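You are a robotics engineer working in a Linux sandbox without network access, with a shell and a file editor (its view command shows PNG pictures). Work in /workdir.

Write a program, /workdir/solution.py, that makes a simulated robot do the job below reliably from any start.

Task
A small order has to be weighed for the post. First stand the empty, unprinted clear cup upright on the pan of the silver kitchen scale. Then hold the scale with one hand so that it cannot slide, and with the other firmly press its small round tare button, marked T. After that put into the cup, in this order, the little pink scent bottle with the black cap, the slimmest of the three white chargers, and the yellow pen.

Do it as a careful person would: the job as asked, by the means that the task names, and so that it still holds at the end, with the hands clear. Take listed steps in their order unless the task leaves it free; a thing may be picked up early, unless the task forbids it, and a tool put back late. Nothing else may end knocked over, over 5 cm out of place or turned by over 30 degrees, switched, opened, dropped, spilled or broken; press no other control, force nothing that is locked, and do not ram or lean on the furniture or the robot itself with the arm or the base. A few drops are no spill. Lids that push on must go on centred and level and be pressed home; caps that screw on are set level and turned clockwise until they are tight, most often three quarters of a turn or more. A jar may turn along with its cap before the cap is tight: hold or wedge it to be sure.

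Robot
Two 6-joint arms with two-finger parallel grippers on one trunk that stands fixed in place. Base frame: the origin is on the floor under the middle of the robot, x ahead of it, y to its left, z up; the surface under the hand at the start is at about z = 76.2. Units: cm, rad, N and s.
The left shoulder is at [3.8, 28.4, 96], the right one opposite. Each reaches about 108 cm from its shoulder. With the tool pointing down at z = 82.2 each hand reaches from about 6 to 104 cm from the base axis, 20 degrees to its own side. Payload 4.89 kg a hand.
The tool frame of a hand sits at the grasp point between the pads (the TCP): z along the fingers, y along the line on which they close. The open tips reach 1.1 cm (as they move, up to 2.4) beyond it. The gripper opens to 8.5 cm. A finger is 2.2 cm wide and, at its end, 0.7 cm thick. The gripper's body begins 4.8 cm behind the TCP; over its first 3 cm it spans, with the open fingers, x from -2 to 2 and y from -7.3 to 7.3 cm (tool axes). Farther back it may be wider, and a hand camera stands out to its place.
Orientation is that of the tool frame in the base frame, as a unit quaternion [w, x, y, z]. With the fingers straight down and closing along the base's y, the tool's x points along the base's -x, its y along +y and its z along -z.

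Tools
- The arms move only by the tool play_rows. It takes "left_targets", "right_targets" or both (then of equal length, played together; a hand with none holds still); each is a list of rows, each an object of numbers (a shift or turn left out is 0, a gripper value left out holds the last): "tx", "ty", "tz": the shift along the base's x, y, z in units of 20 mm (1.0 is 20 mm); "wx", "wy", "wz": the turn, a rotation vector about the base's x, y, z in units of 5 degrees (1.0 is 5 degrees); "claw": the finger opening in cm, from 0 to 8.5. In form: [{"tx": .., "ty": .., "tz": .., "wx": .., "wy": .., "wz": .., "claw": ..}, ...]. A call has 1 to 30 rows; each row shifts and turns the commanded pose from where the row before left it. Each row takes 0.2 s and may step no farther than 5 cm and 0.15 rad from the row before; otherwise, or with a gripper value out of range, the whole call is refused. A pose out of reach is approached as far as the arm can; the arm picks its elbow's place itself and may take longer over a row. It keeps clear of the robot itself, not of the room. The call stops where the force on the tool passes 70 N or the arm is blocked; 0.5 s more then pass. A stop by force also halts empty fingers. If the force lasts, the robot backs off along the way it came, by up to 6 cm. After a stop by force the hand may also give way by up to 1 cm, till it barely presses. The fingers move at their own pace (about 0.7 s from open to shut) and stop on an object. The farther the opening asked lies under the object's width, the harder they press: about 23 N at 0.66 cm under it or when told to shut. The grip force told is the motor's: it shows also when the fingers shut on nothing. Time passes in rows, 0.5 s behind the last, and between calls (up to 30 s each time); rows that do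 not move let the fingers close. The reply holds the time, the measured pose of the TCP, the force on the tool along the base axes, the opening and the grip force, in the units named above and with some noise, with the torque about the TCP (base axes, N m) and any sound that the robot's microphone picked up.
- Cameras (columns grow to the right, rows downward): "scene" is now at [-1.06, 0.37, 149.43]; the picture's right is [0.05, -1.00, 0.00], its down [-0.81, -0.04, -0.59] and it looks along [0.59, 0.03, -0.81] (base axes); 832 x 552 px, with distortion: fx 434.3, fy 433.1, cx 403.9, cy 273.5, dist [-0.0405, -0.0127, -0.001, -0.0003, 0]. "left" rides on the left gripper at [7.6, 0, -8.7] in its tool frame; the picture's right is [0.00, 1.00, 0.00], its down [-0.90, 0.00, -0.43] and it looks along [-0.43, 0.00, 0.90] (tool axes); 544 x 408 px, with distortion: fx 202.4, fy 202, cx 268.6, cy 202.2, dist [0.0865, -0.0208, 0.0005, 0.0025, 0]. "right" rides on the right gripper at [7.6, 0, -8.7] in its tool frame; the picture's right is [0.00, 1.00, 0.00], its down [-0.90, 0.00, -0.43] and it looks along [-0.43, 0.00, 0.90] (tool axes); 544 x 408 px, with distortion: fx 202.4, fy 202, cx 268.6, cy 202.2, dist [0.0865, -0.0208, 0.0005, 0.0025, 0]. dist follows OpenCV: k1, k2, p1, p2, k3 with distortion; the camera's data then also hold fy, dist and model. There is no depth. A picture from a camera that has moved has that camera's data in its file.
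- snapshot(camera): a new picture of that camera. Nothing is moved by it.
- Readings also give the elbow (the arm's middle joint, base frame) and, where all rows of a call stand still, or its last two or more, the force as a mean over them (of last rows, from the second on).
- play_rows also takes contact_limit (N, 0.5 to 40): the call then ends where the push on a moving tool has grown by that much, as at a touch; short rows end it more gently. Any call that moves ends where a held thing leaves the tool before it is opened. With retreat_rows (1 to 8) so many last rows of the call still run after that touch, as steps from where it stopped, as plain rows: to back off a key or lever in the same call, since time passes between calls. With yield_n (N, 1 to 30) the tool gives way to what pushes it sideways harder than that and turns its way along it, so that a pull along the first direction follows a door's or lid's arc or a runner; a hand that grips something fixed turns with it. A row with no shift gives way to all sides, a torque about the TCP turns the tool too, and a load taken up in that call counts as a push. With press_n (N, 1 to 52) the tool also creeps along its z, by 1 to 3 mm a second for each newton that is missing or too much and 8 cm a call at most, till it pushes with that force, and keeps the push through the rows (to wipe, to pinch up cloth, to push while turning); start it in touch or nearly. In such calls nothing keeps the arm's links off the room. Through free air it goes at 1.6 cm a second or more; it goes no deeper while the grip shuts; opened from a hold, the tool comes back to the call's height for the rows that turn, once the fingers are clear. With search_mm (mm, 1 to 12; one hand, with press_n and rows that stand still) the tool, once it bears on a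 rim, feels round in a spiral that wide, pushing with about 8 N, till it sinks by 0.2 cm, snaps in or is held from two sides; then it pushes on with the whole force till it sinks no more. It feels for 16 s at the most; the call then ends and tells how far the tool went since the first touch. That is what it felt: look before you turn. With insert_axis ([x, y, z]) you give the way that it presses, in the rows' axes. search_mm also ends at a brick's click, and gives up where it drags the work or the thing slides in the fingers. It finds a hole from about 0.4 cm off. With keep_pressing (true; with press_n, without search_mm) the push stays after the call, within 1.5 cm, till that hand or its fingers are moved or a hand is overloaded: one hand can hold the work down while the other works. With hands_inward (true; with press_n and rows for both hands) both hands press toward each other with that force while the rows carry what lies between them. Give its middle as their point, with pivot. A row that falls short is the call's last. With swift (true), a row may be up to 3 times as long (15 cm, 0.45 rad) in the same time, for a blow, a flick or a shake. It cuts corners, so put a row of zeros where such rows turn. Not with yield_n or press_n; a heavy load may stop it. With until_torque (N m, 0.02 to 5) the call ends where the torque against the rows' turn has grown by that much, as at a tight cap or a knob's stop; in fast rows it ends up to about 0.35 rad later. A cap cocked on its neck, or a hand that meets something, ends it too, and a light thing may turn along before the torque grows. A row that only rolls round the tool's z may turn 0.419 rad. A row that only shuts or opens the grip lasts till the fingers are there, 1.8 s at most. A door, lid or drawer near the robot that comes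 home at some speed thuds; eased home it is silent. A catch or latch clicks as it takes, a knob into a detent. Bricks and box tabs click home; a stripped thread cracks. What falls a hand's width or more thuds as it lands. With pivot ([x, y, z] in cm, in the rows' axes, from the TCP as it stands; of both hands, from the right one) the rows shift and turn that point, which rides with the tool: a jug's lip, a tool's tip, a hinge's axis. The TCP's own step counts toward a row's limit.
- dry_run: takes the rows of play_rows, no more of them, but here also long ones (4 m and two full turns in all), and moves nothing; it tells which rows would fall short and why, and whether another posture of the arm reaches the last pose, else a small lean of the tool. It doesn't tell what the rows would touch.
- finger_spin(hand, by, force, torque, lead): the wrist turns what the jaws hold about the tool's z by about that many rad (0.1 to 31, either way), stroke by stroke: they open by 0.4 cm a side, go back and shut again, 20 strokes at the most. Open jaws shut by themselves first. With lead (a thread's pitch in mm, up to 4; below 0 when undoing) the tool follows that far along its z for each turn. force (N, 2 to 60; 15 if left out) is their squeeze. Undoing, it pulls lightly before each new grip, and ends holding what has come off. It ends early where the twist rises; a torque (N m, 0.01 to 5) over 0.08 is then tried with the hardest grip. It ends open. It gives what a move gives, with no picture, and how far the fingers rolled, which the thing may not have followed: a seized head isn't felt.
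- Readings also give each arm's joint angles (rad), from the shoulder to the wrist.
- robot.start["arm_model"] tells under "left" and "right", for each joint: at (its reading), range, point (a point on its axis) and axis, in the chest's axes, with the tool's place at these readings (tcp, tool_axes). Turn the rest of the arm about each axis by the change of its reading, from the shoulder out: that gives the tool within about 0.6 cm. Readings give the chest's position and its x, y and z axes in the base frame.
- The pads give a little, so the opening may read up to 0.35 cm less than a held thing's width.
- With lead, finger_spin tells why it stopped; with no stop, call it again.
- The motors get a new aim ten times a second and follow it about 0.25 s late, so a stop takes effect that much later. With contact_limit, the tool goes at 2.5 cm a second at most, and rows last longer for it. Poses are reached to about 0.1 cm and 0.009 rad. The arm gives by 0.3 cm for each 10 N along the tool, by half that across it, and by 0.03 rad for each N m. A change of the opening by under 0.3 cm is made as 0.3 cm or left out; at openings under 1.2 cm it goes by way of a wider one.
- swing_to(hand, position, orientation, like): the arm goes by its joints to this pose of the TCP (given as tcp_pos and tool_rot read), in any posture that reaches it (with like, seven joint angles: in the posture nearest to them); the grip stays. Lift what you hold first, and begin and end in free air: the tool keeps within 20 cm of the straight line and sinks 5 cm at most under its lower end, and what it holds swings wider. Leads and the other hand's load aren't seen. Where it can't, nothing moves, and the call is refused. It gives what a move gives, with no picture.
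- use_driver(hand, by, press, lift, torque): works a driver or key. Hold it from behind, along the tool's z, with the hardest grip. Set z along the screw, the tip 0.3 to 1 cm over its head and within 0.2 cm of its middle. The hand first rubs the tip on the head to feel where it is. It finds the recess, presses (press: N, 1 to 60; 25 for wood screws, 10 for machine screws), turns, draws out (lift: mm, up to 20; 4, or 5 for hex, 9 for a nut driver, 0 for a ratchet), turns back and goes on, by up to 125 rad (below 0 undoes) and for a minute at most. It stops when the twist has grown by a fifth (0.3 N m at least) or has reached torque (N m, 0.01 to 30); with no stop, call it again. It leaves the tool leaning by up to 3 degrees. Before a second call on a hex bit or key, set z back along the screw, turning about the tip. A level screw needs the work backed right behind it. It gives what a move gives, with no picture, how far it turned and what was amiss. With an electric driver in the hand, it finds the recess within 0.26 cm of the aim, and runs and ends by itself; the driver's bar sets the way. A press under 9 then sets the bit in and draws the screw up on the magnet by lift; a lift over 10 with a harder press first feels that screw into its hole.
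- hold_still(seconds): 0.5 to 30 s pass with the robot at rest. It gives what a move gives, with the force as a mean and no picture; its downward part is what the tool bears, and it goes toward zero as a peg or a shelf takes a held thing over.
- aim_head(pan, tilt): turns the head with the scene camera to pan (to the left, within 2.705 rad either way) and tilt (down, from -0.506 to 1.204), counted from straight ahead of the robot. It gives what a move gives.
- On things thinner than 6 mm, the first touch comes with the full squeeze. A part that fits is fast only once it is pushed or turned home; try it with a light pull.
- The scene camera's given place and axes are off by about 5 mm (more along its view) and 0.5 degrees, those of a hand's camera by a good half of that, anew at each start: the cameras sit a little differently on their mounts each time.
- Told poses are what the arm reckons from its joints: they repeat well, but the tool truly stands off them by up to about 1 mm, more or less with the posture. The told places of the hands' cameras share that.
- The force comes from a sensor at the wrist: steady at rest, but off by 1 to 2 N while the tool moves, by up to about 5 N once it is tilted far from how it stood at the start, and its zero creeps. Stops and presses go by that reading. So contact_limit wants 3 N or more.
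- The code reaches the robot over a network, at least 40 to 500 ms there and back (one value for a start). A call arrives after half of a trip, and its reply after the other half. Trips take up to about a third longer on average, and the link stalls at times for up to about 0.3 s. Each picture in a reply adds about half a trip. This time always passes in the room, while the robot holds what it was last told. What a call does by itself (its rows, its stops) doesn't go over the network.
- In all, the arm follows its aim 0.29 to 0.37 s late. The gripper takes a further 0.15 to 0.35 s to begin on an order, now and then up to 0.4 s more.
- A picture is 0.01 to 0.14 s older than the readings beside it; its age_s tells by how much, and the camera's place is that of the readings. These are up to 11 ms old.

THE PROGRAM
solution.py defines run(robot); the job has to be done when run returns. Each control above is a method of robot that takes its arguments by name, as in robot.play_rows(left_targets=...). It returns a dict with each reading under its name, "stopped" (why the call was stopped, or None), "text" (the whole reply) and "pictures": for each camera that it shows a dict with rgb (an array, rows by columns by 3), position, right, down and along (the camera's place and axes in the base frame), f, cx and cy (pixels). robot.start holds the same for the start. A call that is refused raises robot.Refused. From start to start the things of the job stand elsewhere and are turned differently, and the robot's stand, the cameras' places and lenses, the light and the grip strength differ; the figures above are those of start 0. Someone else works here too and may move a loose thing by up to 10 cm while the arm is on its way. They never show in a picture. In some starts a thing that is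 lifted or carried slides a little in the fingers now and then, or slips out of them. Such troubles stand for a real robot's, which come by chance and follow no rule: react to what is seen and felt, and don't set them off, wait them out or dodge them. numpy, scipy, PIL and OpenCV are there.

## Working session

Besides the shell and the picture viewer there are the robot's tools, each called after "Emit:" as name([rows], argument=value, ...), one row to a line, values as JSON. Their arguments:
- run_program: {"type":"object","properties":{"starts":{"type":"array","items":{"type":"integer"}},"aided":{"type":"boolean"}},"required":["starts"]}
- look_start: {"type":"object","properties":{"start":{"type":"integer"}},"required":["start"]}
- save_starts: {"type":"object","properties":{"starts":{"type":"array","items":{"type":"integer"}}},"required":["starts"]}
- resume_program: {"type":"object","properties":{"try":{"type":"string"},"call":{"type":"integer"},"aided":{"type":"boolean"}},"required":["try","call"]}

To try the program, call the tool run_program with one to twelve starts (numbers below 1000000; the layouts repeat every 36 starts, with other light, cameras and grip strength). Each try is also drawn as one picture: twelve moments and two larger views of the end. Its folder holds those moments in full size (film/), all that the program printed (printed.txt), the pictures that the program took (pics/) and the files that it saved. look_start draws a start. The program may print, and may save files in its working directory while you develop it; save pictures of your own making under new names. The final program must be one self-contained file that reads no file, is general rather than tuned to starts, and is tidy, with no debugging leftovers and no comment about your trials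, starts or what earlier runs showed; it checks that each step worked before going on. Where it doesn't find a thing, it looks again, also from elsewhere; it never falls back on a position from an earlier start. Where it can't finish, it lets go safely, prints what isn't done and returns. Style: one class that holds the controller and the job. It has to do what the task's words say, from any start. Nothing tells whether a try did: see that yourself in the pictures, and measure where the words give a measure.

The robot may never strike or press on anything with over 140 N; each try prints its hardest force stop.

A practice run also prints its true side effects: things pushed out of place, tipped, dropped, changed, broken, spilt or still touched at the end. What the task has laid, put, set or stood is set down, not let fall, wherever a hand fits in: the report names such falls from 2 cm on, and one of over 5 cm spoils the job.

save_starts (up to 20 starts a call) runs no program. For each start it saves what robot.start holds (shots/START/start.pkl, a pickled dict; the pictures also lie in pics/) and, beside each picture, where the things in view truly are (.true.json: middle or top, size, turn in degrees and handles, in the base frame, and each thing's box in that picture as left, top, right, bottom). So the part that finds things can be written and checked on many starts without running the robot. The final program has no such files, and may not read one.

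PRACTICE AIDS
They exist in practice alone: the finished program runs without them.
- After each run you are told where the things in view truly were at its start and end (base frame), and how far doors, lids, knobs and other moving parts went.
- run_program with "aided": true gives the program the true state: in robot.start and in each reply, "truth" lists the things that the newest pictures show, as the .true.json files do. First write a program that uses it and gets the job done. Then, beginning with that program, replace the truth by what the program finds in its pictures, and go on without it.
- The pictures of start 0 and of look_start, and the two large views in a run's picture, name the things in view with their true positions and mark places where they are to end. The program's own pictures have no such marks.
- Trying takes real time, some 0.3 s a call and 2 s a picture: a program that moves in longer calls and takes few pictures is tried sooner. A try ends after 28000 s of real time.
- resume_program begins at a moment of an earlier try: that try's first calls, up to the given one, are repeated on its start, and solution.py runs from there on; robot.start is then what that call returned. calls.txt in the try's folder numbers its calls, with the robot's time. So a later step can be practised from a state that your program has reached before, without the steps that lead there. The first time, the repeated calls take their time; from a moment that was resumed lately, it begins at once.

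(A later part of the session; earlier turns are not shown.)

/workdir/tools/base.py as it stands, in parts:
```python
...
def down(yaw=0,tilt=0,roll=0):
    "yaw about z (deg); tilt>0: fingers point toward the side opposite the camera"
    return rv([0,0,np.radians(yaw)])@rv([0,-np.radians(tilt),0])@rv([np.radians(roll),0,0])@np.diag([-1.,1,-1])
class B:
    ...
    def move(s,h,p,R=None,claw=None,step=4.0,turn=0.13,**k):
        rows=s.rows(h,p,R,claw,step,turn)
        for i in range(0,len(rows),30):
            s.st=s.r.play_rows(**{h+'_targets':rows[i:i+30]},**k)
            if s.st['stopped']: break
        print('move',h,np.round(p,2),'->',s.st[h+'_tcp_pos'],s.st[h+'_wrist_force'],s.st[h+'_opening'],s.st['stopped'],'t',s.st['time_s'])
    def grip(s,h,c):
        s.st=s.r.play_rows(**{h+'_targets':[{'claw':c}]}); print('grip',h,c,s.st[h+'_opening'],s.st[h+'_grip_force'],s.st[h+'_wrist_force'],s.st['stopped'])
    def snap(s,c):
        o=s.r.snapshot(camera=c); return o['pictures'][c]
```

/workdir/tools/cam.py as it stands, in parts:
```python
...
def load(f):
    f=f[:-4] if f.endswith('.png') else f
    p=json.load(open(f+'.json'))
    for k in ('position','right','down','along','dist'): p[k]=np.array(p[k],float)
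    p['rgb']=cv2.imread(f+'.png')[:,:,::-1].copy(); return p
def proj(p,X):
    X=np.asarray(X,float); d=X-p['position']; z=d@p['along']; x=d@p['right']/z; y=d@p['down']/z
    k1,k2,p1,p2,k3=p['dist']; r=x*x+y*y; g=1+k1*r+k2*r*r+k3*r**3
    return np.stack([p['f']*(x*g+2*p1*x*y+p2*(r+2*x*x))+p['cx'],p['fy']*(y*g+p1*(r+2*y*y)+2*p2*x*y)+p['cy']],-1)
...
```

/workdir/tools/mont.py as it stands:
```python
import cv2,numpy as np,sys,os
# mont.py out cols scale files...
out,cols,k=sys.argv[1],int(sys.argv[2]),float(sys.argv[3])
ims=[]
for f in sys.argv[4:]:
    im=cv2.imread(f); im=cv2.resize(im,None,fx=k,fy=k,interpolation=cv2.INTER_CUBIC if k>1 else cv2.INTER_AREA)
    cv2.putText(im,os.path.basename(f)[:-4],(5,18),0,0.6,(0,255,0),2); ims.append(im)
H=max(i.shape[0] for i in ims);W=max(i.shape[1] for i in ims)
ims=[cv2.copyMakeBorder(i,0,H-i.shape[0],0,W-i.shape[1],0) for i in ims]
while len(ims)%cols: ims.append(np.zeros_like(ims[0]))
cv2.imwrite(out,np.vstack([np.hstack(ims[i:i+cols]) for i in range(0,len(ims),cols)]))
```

View /workdir/view/a.png

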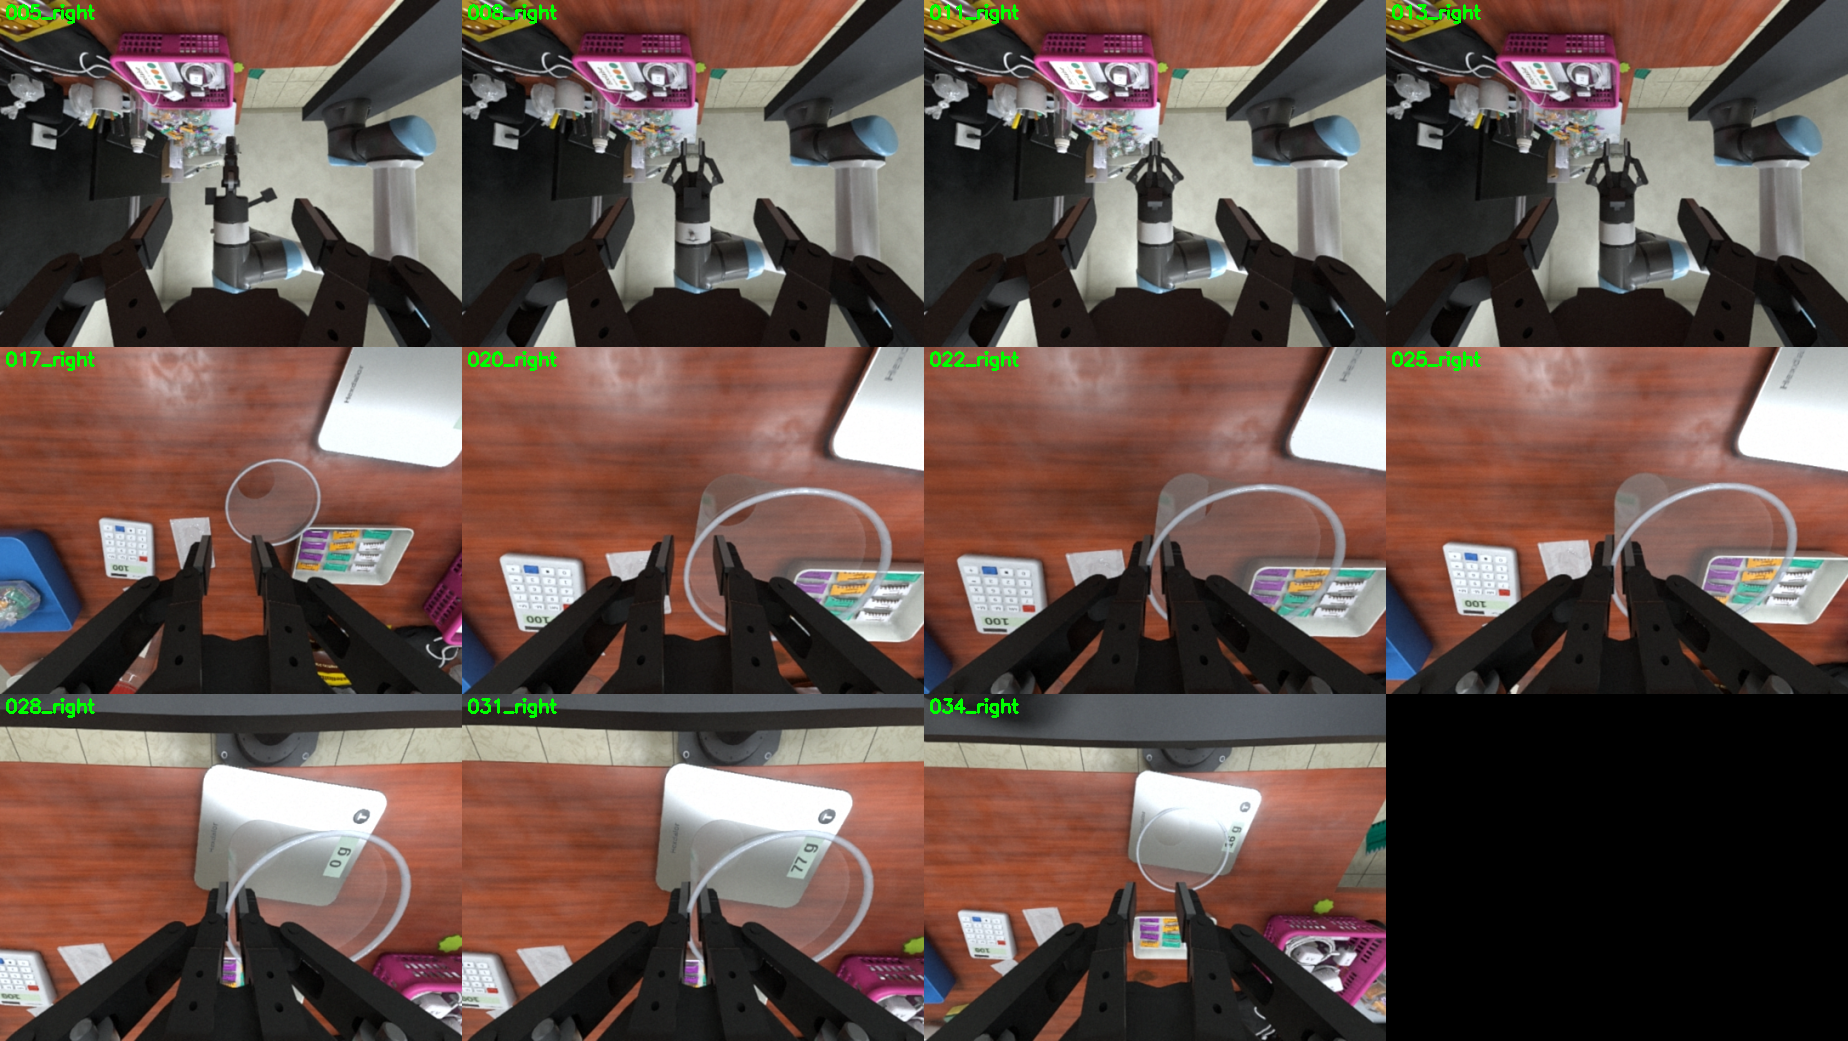

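View /workdir/view/b.png

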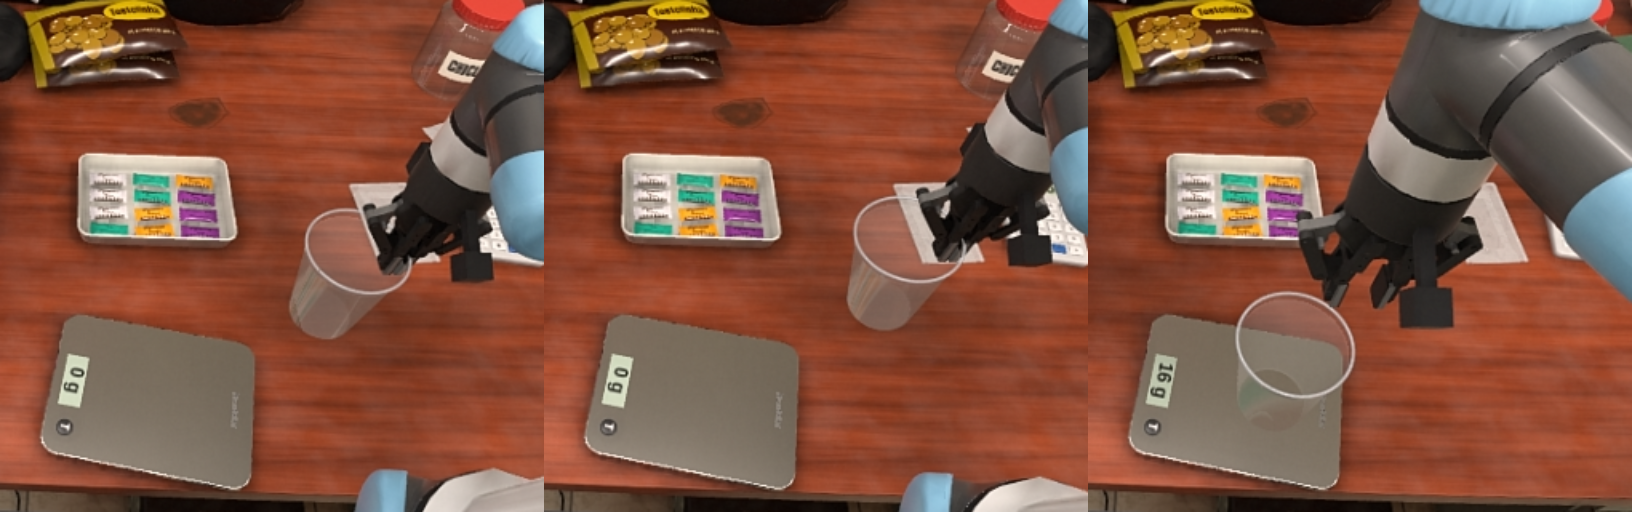

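```bash
cd /workdir; python3 - <<'E'
import sys; sys.path.insert(0,'tools')
from cam import *
ims=[]
for n in (5,11,13):
    p=load(f'runs/004_start0/pics/{n:03d}_right')
    k=25; xs=np.arange(-11,11,1/k); zs=np.arange(20,-4,-1/k)
    X,Z=np.meshgrid(xs,zs); uv=proj(p,np.stack([50+X,12+0*X,102+Z],-1)).astype(np.float32)
    im=cv2.remap(p['rgb'][:,:,::-1],uv[...,0],uv[...,1],cv2.INTER_CUBIC); im=(255*(im/255.)**.6).astype(np.uint8)
    for x in range(-10,11,2): cv2.line(im,((x+11)*k,0),((x+11)*k,9999),(0,160,0),1); cv2.putText(im,str(x),((x+11)*k+2,12),0,.45,(0,0,255))
    for z in range(-4,20,2): cv2.line(im,(0,(20-z)*k),(9999,(20-z)*k),(0,160,0),1); cv2.putText(im,str(z),(2,(20-z)*k-2),0,.45,(0,0,255))
    ims.append(im)
cv2.imwrite('view/a.png',np.hstack(ims))
E
```

```text
(no output)
```

View /workdir/view/a.png

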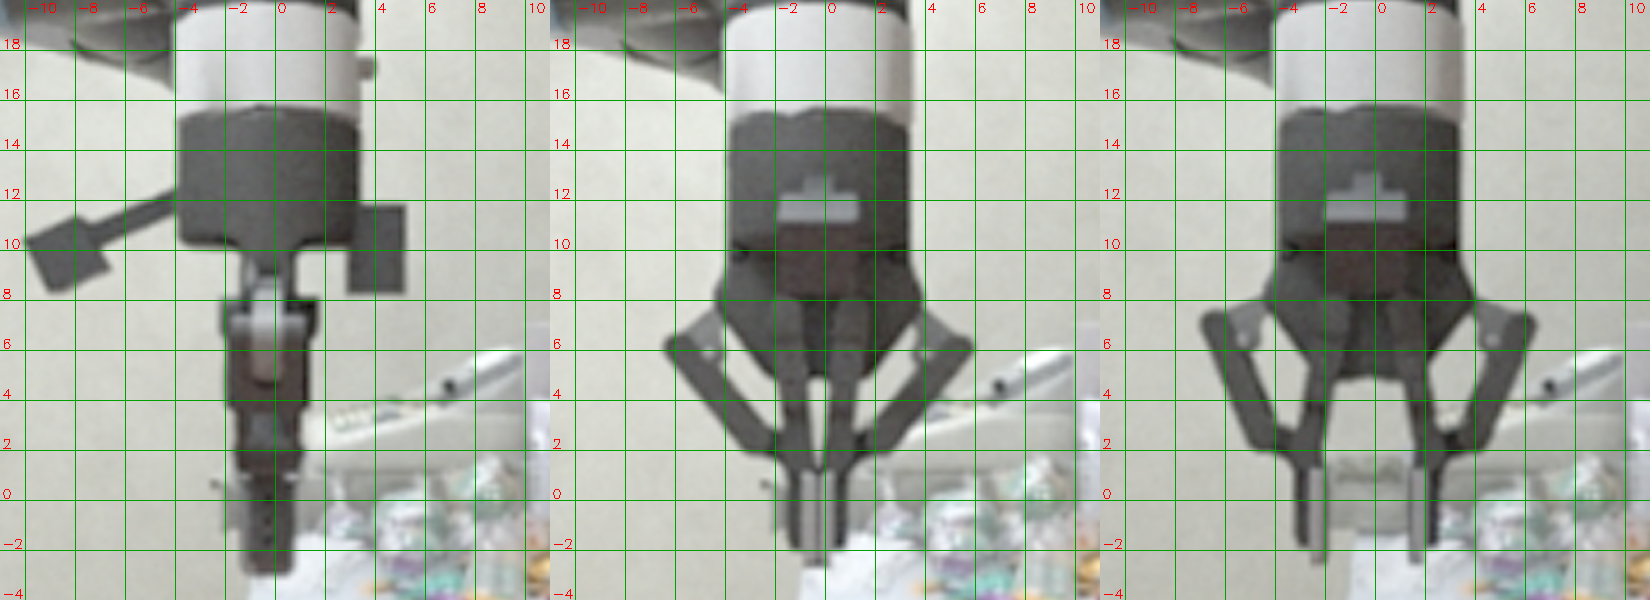

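```bash
cd /workdir; cat >> tools/base.py <<'E'
LOG=open('log.txt','w')
def print(*a): LOG.write(' '.join(map(str,a))+'\n'); LOG.flush()
def tr(o,*names):
    for t in o.get('truth',[]):
        if any(n in t['name'] for n in names): print('   T',t['name'],t.get('centre'),t.get('yaw'),t.get('tilt'),t.get('foot_top_z'),t.get('now'))
E
cat tools/base.py > solution.py; cat >> solution.py <<'E'
def run(robot):
    b=B(robot); A=np.array
    Rr=down(126,15); Rl=down(-74,15)
    H=A([34.3,-20.9,78.0]); T=A([25.6,-0.9,78.3]); e=A([1.0,0,2.4])
    b.move('right',H-Rr@e+[0,0,22],Rr,claw=0); b.move('right',H-Rr@e+[0,0,1])
    b.move('left',T-Rl@e+[0,0,22],Rl,claw=0); b.move('left',T-Rl@e+[0,0,1.5]); b.snap('left')
    b.move('right',H-Rr@e-[0,0,1],step=.4,contact_limit=4)
    b.st=robot.play_rows(right_targets=[{}]*4,press_n=12,insert_axis=[0,0,-1],keep_pressing=True); print(b.st['right_tcp_pos'],b.st['right_wrist_force'],b.st['text'][-300:])
    b.snap('left'); b.snap('scene')
    b.move('left',T-Rl@e-[0,0,1],step=.4,contact_limit=4)
    b.st=robot.play_rows(left_targets=[{}]*6,press_n=22,insert_axis=[0,0,-1]); print(b.st['left_tcp_pos'],b.st['left_wrist_force'],b.st['right_wrist_force'],b.st['text'][-300:])
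    b.snap('left')
    b.move('left',T-Rl@e+[0,0,1.5]); b.snap('left')
    b.move('right',H-Rr@e+[0,0,2]); b.snap('left')
    b.move('right',H-Rr@e+[0,0,22]); b.move('right',[40,-40,105],down(0,0))
    b.move('left',T-Rl@e+[0,0,22]); b.snap('scene')
    # bottle
    R=down(-70,20); tip=A([83.4,37.2,82.4]); P=tip-R[:,2]*2.3
    b.move('left',[55,45,105],R,claw=4.5); b.move('left',P-R[:,2]*18); b.snap('left')
    b.move('left',P-R[:,2]*6,step=2); b.snap('left')
    b.move('left',P,step=1,contact_limit=5); b.snap('left')
    b.grip('left',0); tr(robot.snapshot(camera='left'),'bottle','spray')
    b.move('left',P+[0,1,3],step=1); b.move('left',P+[-3,8,15],step=2); tr(robot.snapshot(camera='left'),'bottle','spray'); 
    b.move('left',[55,35,103],step=3); R2=down(-70,8); C=A([29.2,-13.7,0])
    b.move('left',C+[0,0,103],R2,step=3);tr(robot.snapshot(camera='left'),'bottle','cup')
    b.move('left',C+[0,0,89.3],step=1,contact_limit=4);tr(robot.snapshot(camera='left'),'bottle','cup'); b.snap('scene')
    b.grip('left',b.st['left_opening']+0.7); b.move('left',C+[0,0,103],step=2);tr(robot.snapshot(camera='left'),'bottle','cup')
    # charger
    R=down(0,0); P=A([60.4,29.1,79.3+2.3])
    b.move('left',P+[0,0,20],R,claw=3.5); b.move('left',P+[0,0,6]); b.snap('left')
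    b.move('left',P,step=.7,contact_limit=4); b.snap('left'); b.grip('left',0); tr(robot.snapshot(camera='left'),'slim','basket')
    b.move('left',P+[0,0,20],step=2); tr(robot.snapshot(camera='left'),'slim','basket')
    b.move('left',C+[0.7,0,101],step=3); tr(robot.snapshot(camera='left'),'slim','cup')
    b.move('left',C+[0.7,0,91.5],step=1,contact_limit=4);tr(robot.snapshot(camera='left'),'slim','bottle','cup')
    b.grip('left',b.st['left_opening']+0.7); b.move('left',C+[0,0,106],step=2);tr(robot.snapshot(camera='left'),'slim','bottle','cup')
    # pen
    R=down(30,35); tip=A([93.2,29.1,89.0]); P=tip-R[:,2]*1.8
    b.move('left',[60,15,108],R,claw=3.0); b.move('left',P-R[:,2]*14); b.snap('left')
    b.move('left',P-R[:,2]*5,step=2); b.snap('left')
    b.move('left',P,step=1,contact_limit=5); b.snap('left'); b.grip('left',0); tr(robot.snapshot(camera='left'),'pen','spray')
    b.move('left',P+A([.12,-.19,.97])*12,step=1.5); tr(robot.snapshot(camera='left'),'pen','spray'); b.snap('scene')
E
```

```text
(no output)
```

Emit:
resume_program(try="004_start0", call=29, aided=true)

```text
start 0: the program ran to its end; ended at 157 s after 69 calls; force stops 0; side effects: pen is still touched; picture: runs/005_start0/film.png
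truly, at the start (base frame, cm): plain clear cup middle [41.7, -31.1, 82.9], turned 120.0 degrees; kitchen scale pan top [29.3, -12.1, 78.0], turned 171.0 degrees; kitchen scale middle [29.6, -10.3, 77.1], turned 171.0 degrees; kitchen scale tare button middle [25.6, -0.9, 78.1], slid to -0.0 (shut 0.0, open 0.2); pink scent bottle middle [83.4, 37.2, 79.2], turned -90.0 degrees; slim white charger middle [59.7, 29.1, 79.6], turned 180.0 degrees; yellow pen middle [92.5, 29.9, 84.4], turned -91.0 degrees; small white charger middle [59.3, 20.4, 80.5], turned 80.0 degrees; long coiled cable middle [58.5, 20.0, 80.0], turned -90.0 degrees; spray button middle [80.7, 32.0, 98.0], slid to -0.0 (shut 0.0, open 0.6); narrow coiled cable middle [53.7, 22.5, 78.4], turned 90.0 degrees; gum packet middle [52.6, -17.9, 76.9], turned -93.0 degrees; gum packet middle [55.5, -17.9, 76.9], turned -92.0 degrees; big white charger middle [66.5, 25.8, 81.2], turned -149.0 degrees; gum packet middle [58.4, -17.9, 76.9], turned -97.0 degrees; flat white case middle [54.4, 22.8, 77.3], turned -90.0 degrees
truly, at the end (base frame, cm): plain clear cup middle [29.2, -13.7, 84.7], turned 120.0 degrees; kitchen scale pan top [29.3, -12.1, 78.0], turned 171.0 degrees; kitchen scale middle [29.6, -10.3, 77.1], turned 171.0 degrees; kitchen scale tare button middle [25.6, -0.9, 78.1], slid to -0.0 (shut 0.0, open 0.2); pink scent bottle middle [29.1, -13.2, 81.4], turned -94.0 degrees; slim white charger middle [59.7, 29.2, 79.6], turned 180.0 degrees; yellow pen middle [94.3, 26.7, 95.9], turned -85.0 degrees; spray button middle [80.7, 32.0, 98.0], slid to -0.0 (shut 0.0, open 0.6); black pen middle [94.9, 31.0, 84.2], turned -91.0 degrees; black marker middle [90.0, 30.8, 84.2], turned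 -108.0 degrees; orange pen middle [94.3, 31.8, 83.9], turned -89.0 degrees; teal highlighter middle [91.7, 28.6, 81.6], turned -95.0 degrees; white mug middle [90.3, 30.7, 81.0], turned 168.0 degrees; knotted parts bag middle [106.1, 22.4, 86.6], turned -90.0 degrees; knotted napkin bag middle [100.3, 34.7, 82.8], turned -90.0 degrees; arched white cable middle [85.8, 16.4, 81.6]
truly, parts that move: kitchen scale tare button slides from 0 (shut) to 2 (open) mm: -0 at the start, -0 to -0 on the way, -0 at the end; spray button slides from 0 (shut) to 6 (open) mm: -0 at the start, -0 to -0 on the way, -0 at the end
```

```bash
cd /workdir; R=runs/005_start0; ls $R; cut -c1-230 $R/log.txt | grep -v -e '^chest' -e '^head' -e joints -e elbow; python3 tools/mont.py view/a.png 5 0.7 $(ls $R/pics/*left.png | tail -25)
```

```text
calls.txt
film
film.png
log.txt
pics
printed.txt
solution.py
move right [ 34.1  -20.62 102.58] -> [34.27, -20.61, 102.64] [0.1, -0.2, -0.4] 0.0 None t 50.4
move right [ 34.1  -20.62  81.58] -> [34.05, -20.57, 81.62] [1.1, -0.9, 0.4] 0.0 None t 52.5
move left [ 25.7   -1.23 102.88] -> [25.63, -1.16, 102.97] [-0.9, 0.6, 0.0] 0.0 None t 55.5
move left [25.7  -1.23 82.38] -> [25.71, -1.24, 82.42] [-1.6, 0.7, 0.1] 0.0 None t 57.6
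move right [ 34.1  -20.62  79.58] -> [34.02, -20.66, 80.6] [1.0, -0.6, 0.6] 0.0 stopped in row 6 (right hand): the force on the tool changed by as much as was asked; the commanded pose now lies on the row's line, as far along as t
[34.01, -20.66, 80.59] [-2.4, -1.2, 13.1] ngles: [0.087, 0.051, 0.0, 2.527, 2.443, 1.346, -2.129]
move left [25.7  -1.23 79.88] -> [25.65, -1.25, 80.69] [-0.1, 0.4, 1.0] 0.0 stopped in row 7 (left hand): the force on the tool changed by as much as was asked; the commanded pose now lies on the row's line, as far along as the to
[25.65, -1.22, 80.59] [-3.3, 2.2, 21.2] [-1.7, -1.3, 12.6] angles: [0.087, 0.051, 0.0, 2.529, 2.445, 1.346, -2.129]
move left [25.7  -1.23 82.38] -> [25.73, -1.21, 81.51] [-1.8, 1.0, -0.4] 0.0 None t 67.3
move right [ 34.1  -20.62  82.58] -> [34.11, -20.61, 82.16] [0.7, -0.8, -0.3] 0.0 None t 68.5
move right [ 34.1  -20.62 102.58] -> [34.17, -20.65, 102.59] [-0.2, -0.9, -0.9] 0.0 None t 70.8
move right [ 40 -40 105] -> [39.93, -40.02, 104.94] [0.3, -0.5, 0.3] 0.0 None t 75.3
move left [ 25.7   -1.23 102.88] -> [25.7, -1.2, 102.88] [-1.0, 1.0, -0.6] 0.0 None t 77.3
move left [ 55  45 105] -> [54.93, 44.92, 104.99] [-1.1, -0.2, 0.2] 4.53 None t 81.2
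move left [ 81.03  43.72 101.48] -> [81.07, 43.76, 101.48] [-1.7, 1.1, -0.3] 4.53 None t 83.5
move left [82.43 39.87 90.2 ] -> [82.38, 39.89, 90.24] [-1.7, 0.6, 0.7] 4.53 None t 86.0
move left [83.13 37.94 84.56] -> [83.11, 37.88, 84.58] [-1.0, 0.7, 0.1] 4.53 None t 89.5
grip left 0 2.51 22.8 [-1.2, 0.7, 0.1] None
   T pink scent bottle [83.4, 37.2, 79.2] -90.0 0 [76.2, 82.2] None
   T tall clear spray bottle [80.7, 32.0, 86.7] -90.0 0 [76.2, 97.2] None
move left [83.13 38.94 87.56] -> [83.17, 38.94, 87.51] [-1.7, 0.6, -1.7] 2.51 None t 93.8
move left [80.13 45.94 99.56] -> [80.18, 45.94, 99.6] [-1.2, 0.2, -0.8] 2.51 None t 96.3
   T pink scent bottle [80.4, 45.2, 94.2] -90.0 0 [91.2, 97.2] None
   T spray button [80.7, 32.0, 98.0] None None None -0.0
   T tall clear spray bottle [80.7, 32.0, 86.7] -90.0 0 [76.2, 97.2] None
move left [ 55  35 103] -> [54.98, 35.04, 103.0] [-0.9, 1.1, -0.7] 2.51 None t 99.4
move left [ 29.2 -13.7 103. ] -> [29.11, -13.79, 102.99] [-1.6, 0.4, -0.9] 2.51 None t 104.0
move left [ 29.2 -13.7  89.3] -> [29.27, -13.71, 89.27] [-0.7, 1.1, 0.1] 2.51 None t 110.6
grip left 3.21 3.25 0.0 [-1.1, 0.7, 0.8] None
move left [ 29.2 -13.7 103. ] -> [29.15, -13.7, 103.04] [-1.3, 0.6, -1.0] 3.25 None t 114.8
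move left [ 60.4  29.1 101.6] -> [60.41, 29.1, 101.63] [-0.5, -0.5, -0.2] 3.53 None t 118.7
move left [60.4 29.1 87.6] -> [60.42, 29.12, 87.6] [-0.5, -0.3, 0.5] 3.53 None t 120.3
move left [60.4 29.1 81.6] -> [60.43, 29.08, 84.06] [-0.9, 0.0, -0.8] 3.56 stopped in row 7 (left hand): the force on the tool changed by as much as was asked; the commanded pose now lies on the row's line, as far along as the too
grip left 0 0.0 16.4 [-0.9, -0.1, -0.5] None
   T slim white charger [59.7, 29.2, 79.6] 180.0 0 [78.6, 80.6] None
   T magenta basket [62.7, 21.5, 79.9] -90.0 0 [76.2, 83.6] None
move left [ 60.4  29.1 101.6] -> [60.36, 29.15, 101.59] [-0.5, 0.8, -0.8] 0.0 None t 127.9
   T slim white charger [59.7, 29.2, 79.6] 180.0 0 [78.6, 80.6] None
   T magenta basket [62.7, 21.5, 79.9] -90.0 0 [76.2, 83.6] None
move left [ 29.9 -13.7 101. ] -> [29.94, -13.76, 101.07] [-0.9, 0.7, -0.2] 0.0 None t 132.6
move left [ 29.9 -13.7  91.5] -> [29.98, -13.58, 91.5] [-0.3, 0.1, 0.8] 0.0 None t 137.5
grip left 0.7 0.81 0.0 [-0.1, 0.1, 0.9] None
move left [ 29.2 -13.7 106. ] -> [29.17, -13.65, 105.96] [-0.7, 0.1, -0.8] 0.81 None t 141.7
move left [ 60  15 108] -> [60.0, 14.96, 108.1] [1.3, 1.1, -0.8] 3.01 None t 145.0
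move left [ 85.35  24.57 101.94] -> [85.29, 24.52, 101.91] [1.8, 0.1, -0.8] 3.01 None t 147.2
move left [89.82 27.15 94.57] -> [89.84, 27.18, 94.57] [1.8, 0.6, -0.5] 3.01 None t 149.3
move left [92.31 28.58 90.47] -> [92.33, 28.56, 90.44] [1.6, 1.3, -0.5] 3.01 None t 152.4
grip left 0 1.08 22.3 [1.2, 2.2, 2.0] None
   T yellow pen [93.0, 29.0, 84.5] -85.0 3 [76.8, 92.3] None
   T black pen [93.7, 32.8, 84.2] -90.0 13 [76.6, 91.8] None
   T orange pen [93.1, 33.6, 84.0] -89.0 15 [76.7, 91.3] None
   T spray button [80.7, 32.0, 98.0] None None None -0.0
   T tall clear spray bottle [80.7, 32.0, 86.7] -90.0 0 [76.2, 97.2] None
move left [ 93.75  26.3  102.11] -> [93.7, 26.3, 101.92] [1.6, 1.3, -1.1] 1.08 None t 156.8
   T yellow pen [94.3, 26.7, 95.9] -85.0 3 [88.1, 103.6] None
   T spray button [80.7, 32.0, 98.0] None None None -0.0
   T black pen [94.9, 31.0, 84.2] -91.0 13 [76.7, 91.8] None
   T orange pen [94.3, 31.8, 83.9] -89.0 16 [76.7, 91.2] None
```

View /workdir/view/a.png

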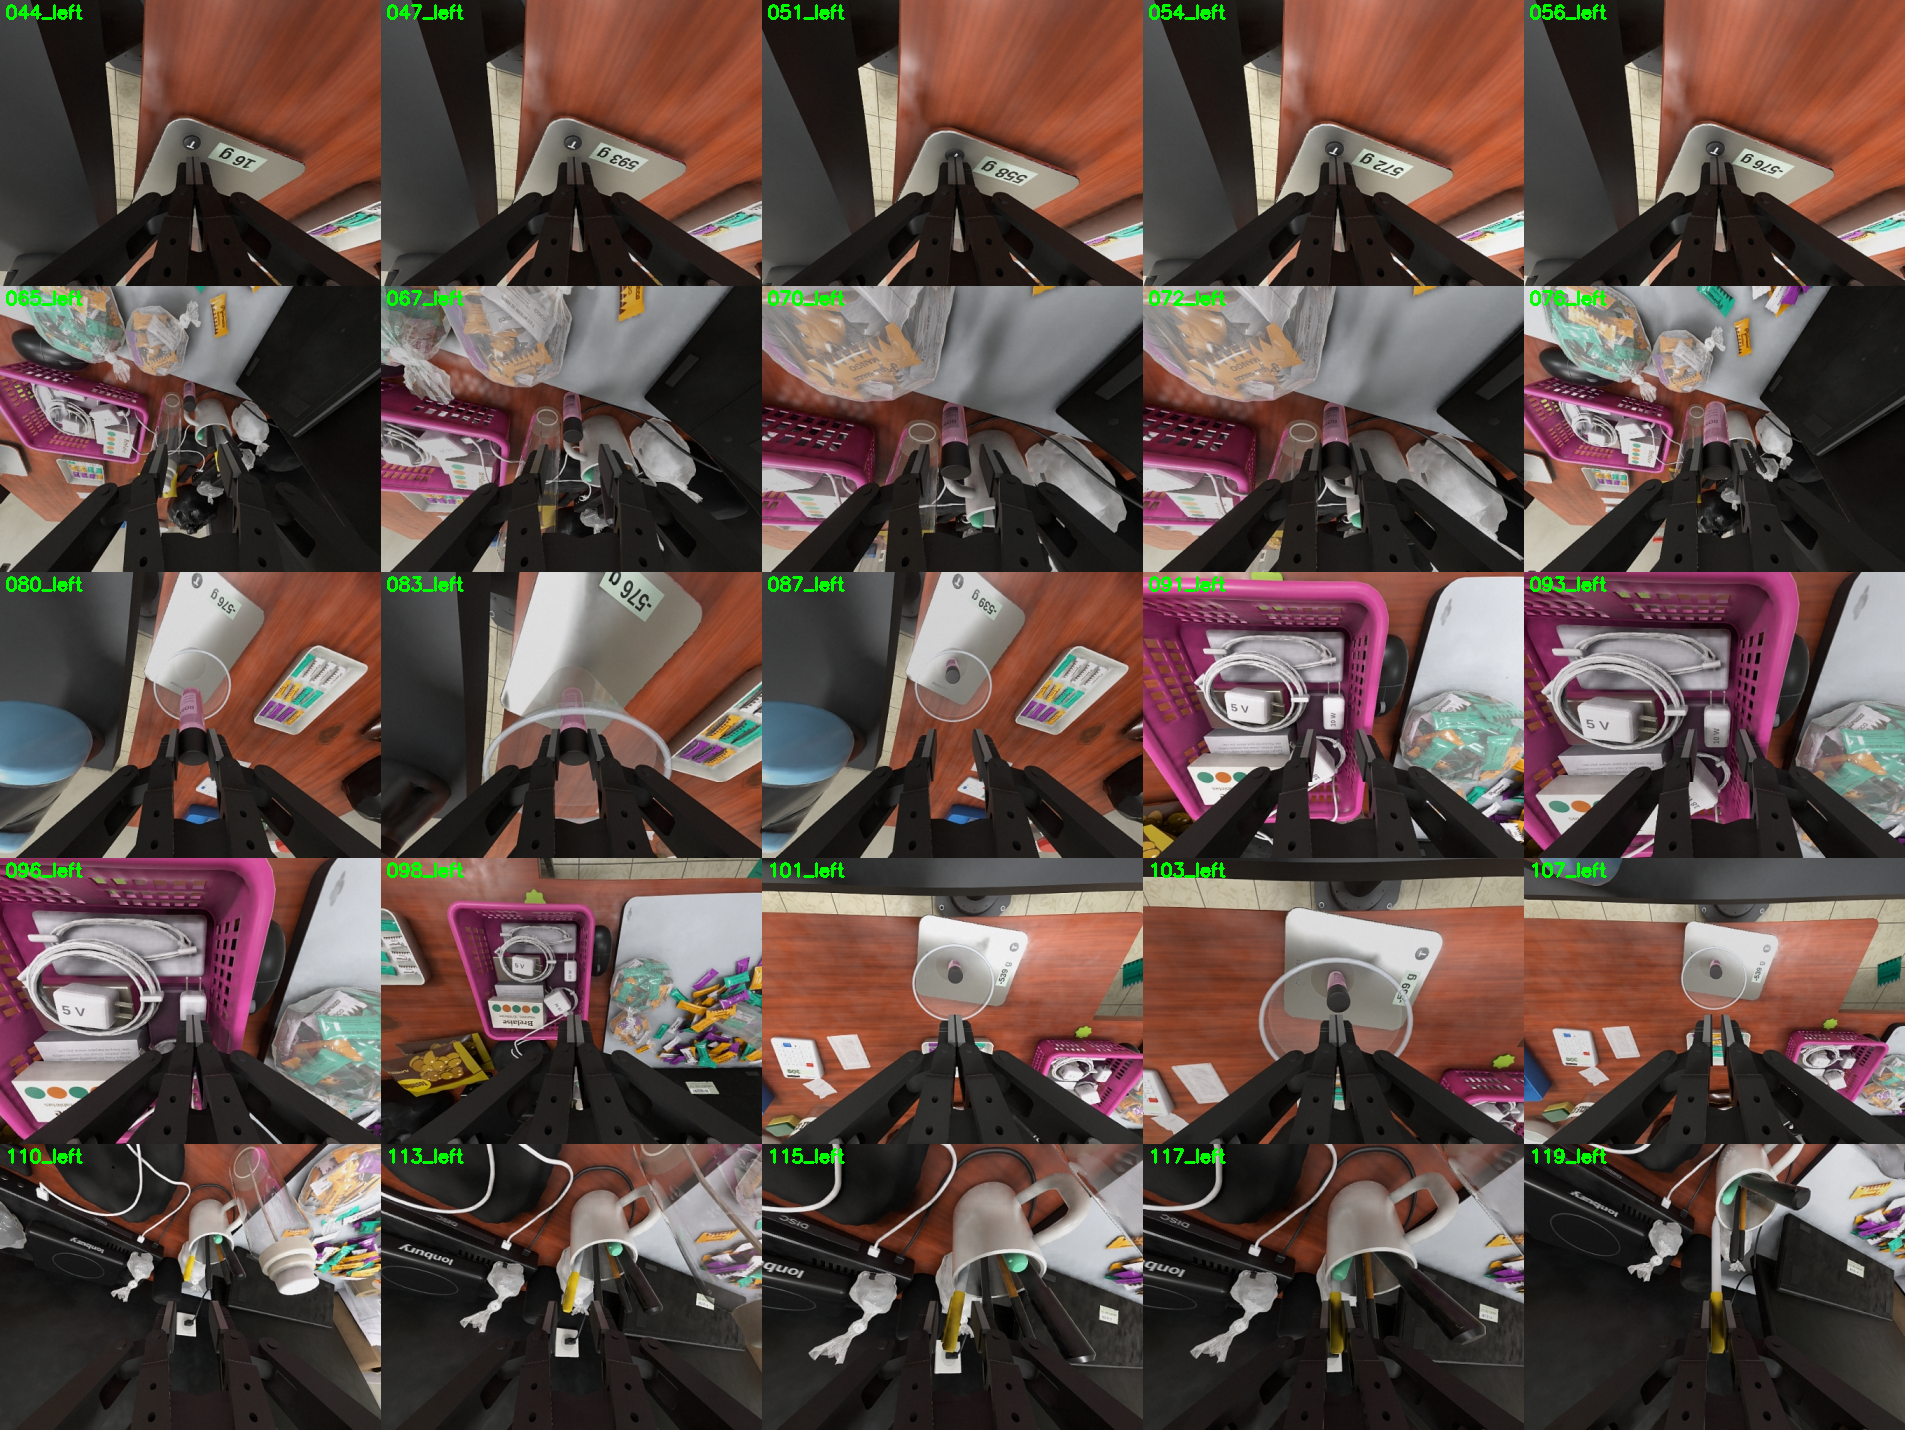

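```bash
cd /workdir; cat >> tools/cam.py <<'E'
def rect(p,x0,x1,y0,y1,z,k,gamma=1,grid=0):
    xs=np.arange(x1,x0,-1/k); ys=np.arange(y1,y0,-1/k)
    Y,X=np.meshgrid(ys,xs); uv=proj(p,np.stack([X,Y,z+0*X],-1)).astype(np.float32)
    im=cv2.remap(p['rgb'][:,:,::-1],uv[...,0],uv[...,1],cv2.INTER_CUBIC); im=(255*(im/255.)**gamma).astype(np.uint8)
    if grid:
        for x in np.arange(np.ceil(x0),x1,grid): v=int((x1-x)*k); cv2.line(im,(0,v),(12,v),(0,255,0)); cv2.putText(im,'%g'%x,(14,v+4),0,.4,(0,255,0))
        for y in np.arange(np.ceil(y0),y1,grid): u=int((y1-y)*k); cv2.line(im,(u,0),(u,12),(0,255,0)); cv2.putText(im,'%g'%y,(u-8,24),0,.4,(0,255,0))
    return im
E
python3 - <<'E'
import sys; sys.path.insert(0,'tools')
from cam import *
a=load('runs/005_start0/pics/091_left'); b=load('runs/003_start0/pics/004_left'); c=load('runs/005_start0/pics/093_left')
ims=[rect(a,50,68,22,35,80.6,36,.7,1),rect(a,50,68,22,35,83.6,36,.7,1),rect(b,50,68,22,35,80.6,36,.7,1),rect(b,50,68,22,35,83.6,36,.7,1)]
cv2.imwrite('view/a.png',np.hstack(ims))
E
```

```text
(no output)
```

View /workdir/view/a.png

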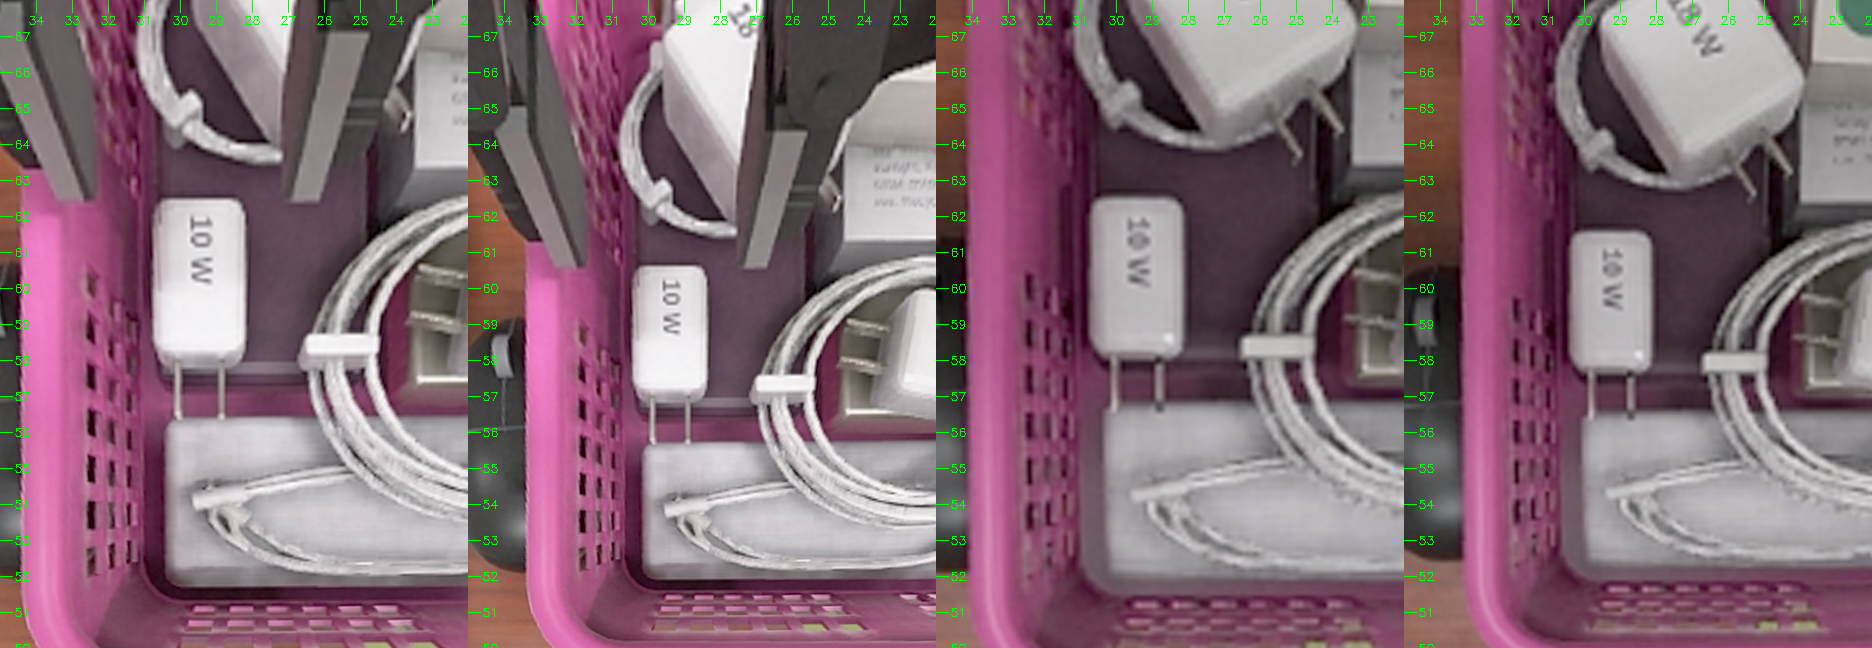

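```bash
cd /workdir; cat tools/base.py > solution.py; cat >> solution.py <<'E'
def run(robot):
    b=B(robot); A=np.array
    def L(lx,ly,z): return A([29.6-.988*lx-.156*ly,-10.3+.156*lx-.988*ly,z])
    b.move('right',[30,-25,104],down(0,0))
    # right presses T, left holds the strip's other corner
    Rr=down(-20,20); Rl=down(-110,20)
    H=L(-6.3,-8.7,78.0); T=A([25.6,-0.9,78.3]); e=A([1.0,0,2.4])
    b.move('left',H-Rl@e+[0,0,22],Rl,claw=0); b.move('left',H-Rl@e+[0,0,1])
    b.move('right',T-Rr@e+[0,0,22],Rr,claw=0); b.move('right',T-Rr@e+[0,0,1.5]); b.snap('right')
    b.move('left',H-Rl@e-[0,0,1],step=.4,contact_limit=4)
    b.st=robot.play_rows(left_targets=[{}]*4,press_n=12,insert_axis=[0,0,-1],keep_pressing=True); print(b.st['left_tcp_pos'],b.st['left_wrist_force'],b.st['text'][-200:])
    b.snap('right'); b.snap('scene')
    b.move('right',T-Rr@e-[0,0,1],step=.4,contact_limit=4); tr(robot.snapshot(camera='right'),'tare')
    for n in (8,15,25):
        b.st=robot.play_rows(right_targets=[{}]*4,press_n=n,insert_axis=[0,0,-1]); print(b.st['right_tcp_pos'],b.st['left_wrist_force'],b.st['right_wrist_force'],b.st['text'][-200:])
        tr(robot.snapshot(camera='right'),'tare'); tr(robot.snapshot(camera='left'),'tare')
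    b.move('right',T-Rr@e+[0,0,2.5]); b.snap('right'); robot.hold_still(seconds=0.5); b.snap('right'); robot.hold_still(seconds=1); b.snap('right')
    b.move('left',H-Rl@e+[0,0,2]); b.snap('right')
    b.move('right',T-Rr@e+[0,0,22]); b.move('right',[40,-40,105],down(0,0))
    b.move('left',H-Rl@e+[0,0,22]); b.snap('scene')
    C=A([29.2,-13.7,0])
    R=down(90,0); P=A([59.7,29.1,79.1+2.0])
    b.move('left',P+[0,0,20],R,claw=6.7); b.move('left',P+[0,0,6]); b.snap('left')
    b.move('left',P,step=.7,contact_limit=4); b.snap('left'); b.grip('left',0); tr(robot.snapshot(camera='left'),'slim','basket','big')
    b.move('left',P+[0,0,20],step=2); tr(robot.snapshot(camera='left'),'slim','basket')
    b.move('left',C+[0,0,101],step=3); tr(robot.snapshot(camera='left'),'slim','cup')
    b.move('left',C+[0,0,91.5],step=1,contact_limit=4);tr(robot.snapshot(camera='left'),'slim','bottle','cup')
    b.grip('left',b.st['left_opening']+0.7); b.move('left',C+[0,0,106],step=2);tr(robot.snapshot(camera='left'),'slim','bottle','cup')
    b.snap('scene')
E
```

```text
(no output)
```

Emit:
resume_program(try="004_start0", call=29, aided=true)

```text
start 0: the program ran to its end; ended at 108 s after 51 calls; force stops 0; side effects: none; picture: runs/006_start0/film.png
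truly, at the start (base frame, cm): plain clear cup middle [41.7, -31.1, 82.9], turned 120.0 degrees; kitchen scale pan top [29.3, -12.1, 78.0], turned 171.0 degrees; kitchen scale middle [29.6, -10.3, 77.1], turned 171.0 degrees; kitchen scale tare button middle [25.6, -0.9, 78.1], slid to -0.0 (shut 0.0, open 0.2); pink scent bottle middle [83.4, 37.2, 79.2], turned -90.0 degrees; slim white charger middle [59.7, 29.1, 79.6], turned 180.0 degrees; yellow pen middle [92.5, 29.9, 84.4], turned -91.0 degrees; small white charger middle [59.3, 20.4, 80.5], turned 80.0 degrees; long coiled cable middle [58.5, 20.0, 80.0], turned -90.0 degrees; spray button middle [80.7, 32.0, 98.0], slid to -0.0 (shut 0.0, open 0.6); narrow coiled cable middle [53.7, 22.5, 78.4], turned 90.0 degrees; gum packet middle [52.6, -17.9, 76.9], turned -93.0 degrees; gum packet middle [55.5, -17.9, 76.9], turned -92.0 degrees; big white charger middle [66.5, 25.8, 81.2], turned -149.0 degrees; gum packet middle [58.4, -17.9, 76.9], turned -97.0 degrees; flat white case middle [54.4, 22.8, 77.3], turned -90.0 degrees
truly, at the end (base frame, cm): 
truly, parts that move: kitchen scale tare button slides from 0 (shut) to 2 (open) mm: -0 at the start, -0 to -0 on the way, -0 at the end; spray button slides from 0 (shut) to 6 (open) mm: -0 at the start, -0 to -0 on the way, -0 at the end
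```

```bash
cd /workdir; R=runs/006_start0; cut -c1-200 $R/log.txt | grep -v -e '^chest' -e '^head' -e joints -e elbow; ls $R/pics/*.png | xargs -n1 basename | tr '\n' ' ';  python3 tools/mont.py view/a.png 5 0.7 $(ls $R/pics/*right.png | tail -10) $(ls $R/pics/*left.png | tail -7) $(ls $R/film/* | sed -n '4p;5p')
```

```text
move right [ 30 -25 104] -> [30.02, -25.0, 103.98] [0.0, -0.6, -0.5] 3.01 None t 47.6
move left [ 37.14  -2.8  102.6 ] -> [37.18, -2.73, 102.69] [-1.6, 0.5, 1.0] 0.0 None t 51.5
move left [37.14 -2.8  81.6 ] -> [37.15, -2.75, 81.55] [-1.8, 0.6, 0.4] 0.0 None t 53.5
move right [ 25.71  -0.94 102.9 ] -> [25.69, -0.87, 102.91] [0.4, -0.8, -0.8] 0.0 None t 55.8
move right [25.71 -0.94 82.4 ] -> [25.69, -0.99, 82.45] [-0.4, -0.6, 0.2] 0.0 None t 57.8
move left [37.14 -2.8  79.6 ] -> [37.18, -2.86, 80.61] [-1.6, -0.1, 1.9] 0.0 stopped in row 5 (left hand): the force on the tool changed by as much as was asked; the commanded pose now lies on the row
move right [25.71 -0.94 79.9 ] -> [25.72, -0.96, 80.69] [0.1, -1.5, 2.3] 0.0 stopped in row 7 (right hand): the force on the tool changed by as much as was asked; the commanded pose now lies on the ro
[25.72, -0.95, 80.61] [-3.8, 1.3, 11.7] [-0.9, -5.7, 17.1] ts allow a turn about the tool's z of: [1.571, -4.363]
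[25.71, -0.94, 80.6] [-3.5, 1.5, 11.2] [-1.6, -7.4, 25.2] ts allow a turn about the tool's z of: [1.571, -4.363]
move right [25.71 -0.94 83.4 ] -> [25.76, -0.93, 82.5] [-0.4, -0.1, -1.0] 0.0 None t 71.7
move left [37.14 -2.8  82.6 ] -> [37.07, -2.78, 82.17] [-1.5, 0.7, -0.6] 0.0 None t 76.3
move right [ 25.71  -0.94 102.9 ] -> [25.68, -0.97, 102.94] [-0.9, -0.8, -0.5] 0.0 None t 78.7
move right [ 40 -40 105] -> [39.99, -40.06, 105.03] [0.2, -0.1, -0.2] 0.0 None t 81.7
move left [ 37.14  -2.8  102.6 ] -> [37.14, -2.73, 102.56] [-2.3, 0.3, -0.2] 0.0 None t 83.8
move left [ 59.7  29.1 101.1] -> [48.34, 12.89, 101.84] [-1.9, -0.7, -0.1] 6.73 None t 87.1
move left [59.7 29.1 87.1] -> [48.85, 13.51, 101.13] [-1.5, -0.2, 0.4] 6.73 None t 88.1
move left [59.7 29.1 81.1] -> [49.83, 14.71, 99.15] [-2.5, -0.5, 0.9] 6.73 None t 91.6
grip left 0 0.0 16.4 [-2.9, -0.5, 0.8] None
   T slim white charger [59.7, 29.1, 79.6] 180.0 0 [78.6, 80.6] None
   T magenta basket [62.7, 21.4, 79.9] -90.0 0 [76.2, 83.6] None
   T big white charger [66.5, 25.8, 81.2] -149.0 0 [79.7, 82.8] None
move left [ 59.7  29.1 101.1] -> [50.35, 15.38, 99.25] [-1.8, -0.1, -0.5] 0.0 None t 95.1
   T slim white charger [59.7, 29.1, 79.6] 180.0 0 [78.6, 80.6] None
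   T magenta basket [62.7, 21.4, 79.9] -90.0 0 [76.2, 83.6] None
move left [ 29.2 -13.7 101. ] -> [29.2, -13.79, 100.91] [-1.6, 0.4, -0.7] 0.0 None t 98.8
move left [ 29.2 -13.7  91.5] -> [29.18, -13.71, 91.56] [-1.9, 0.0, 0.5] 0.0 None t 103.6
grip left 0.7 0.81 0.1 [-1.5, -0.3, 0.4] None
move left [ 29.2 -13.7 106. ] -> [29.16, -13.69, 105.96] [-1.5, -0.4, -0.4] 0.81 None t 107.8
038_scene.png 046_right.png 049_right.png 050_scene.png 052_right.png 054_right.png 055_left.png 058_right.png 059_left.png 061_right.png 062_left.png 064_right.png 067_right.png 069_right.png 071_right.png 077_scene.png 080_left.png 084_left.png 086_left.png 089_left.png 091_left.png 094_left.png 097_left.png 098_scene.png 
```

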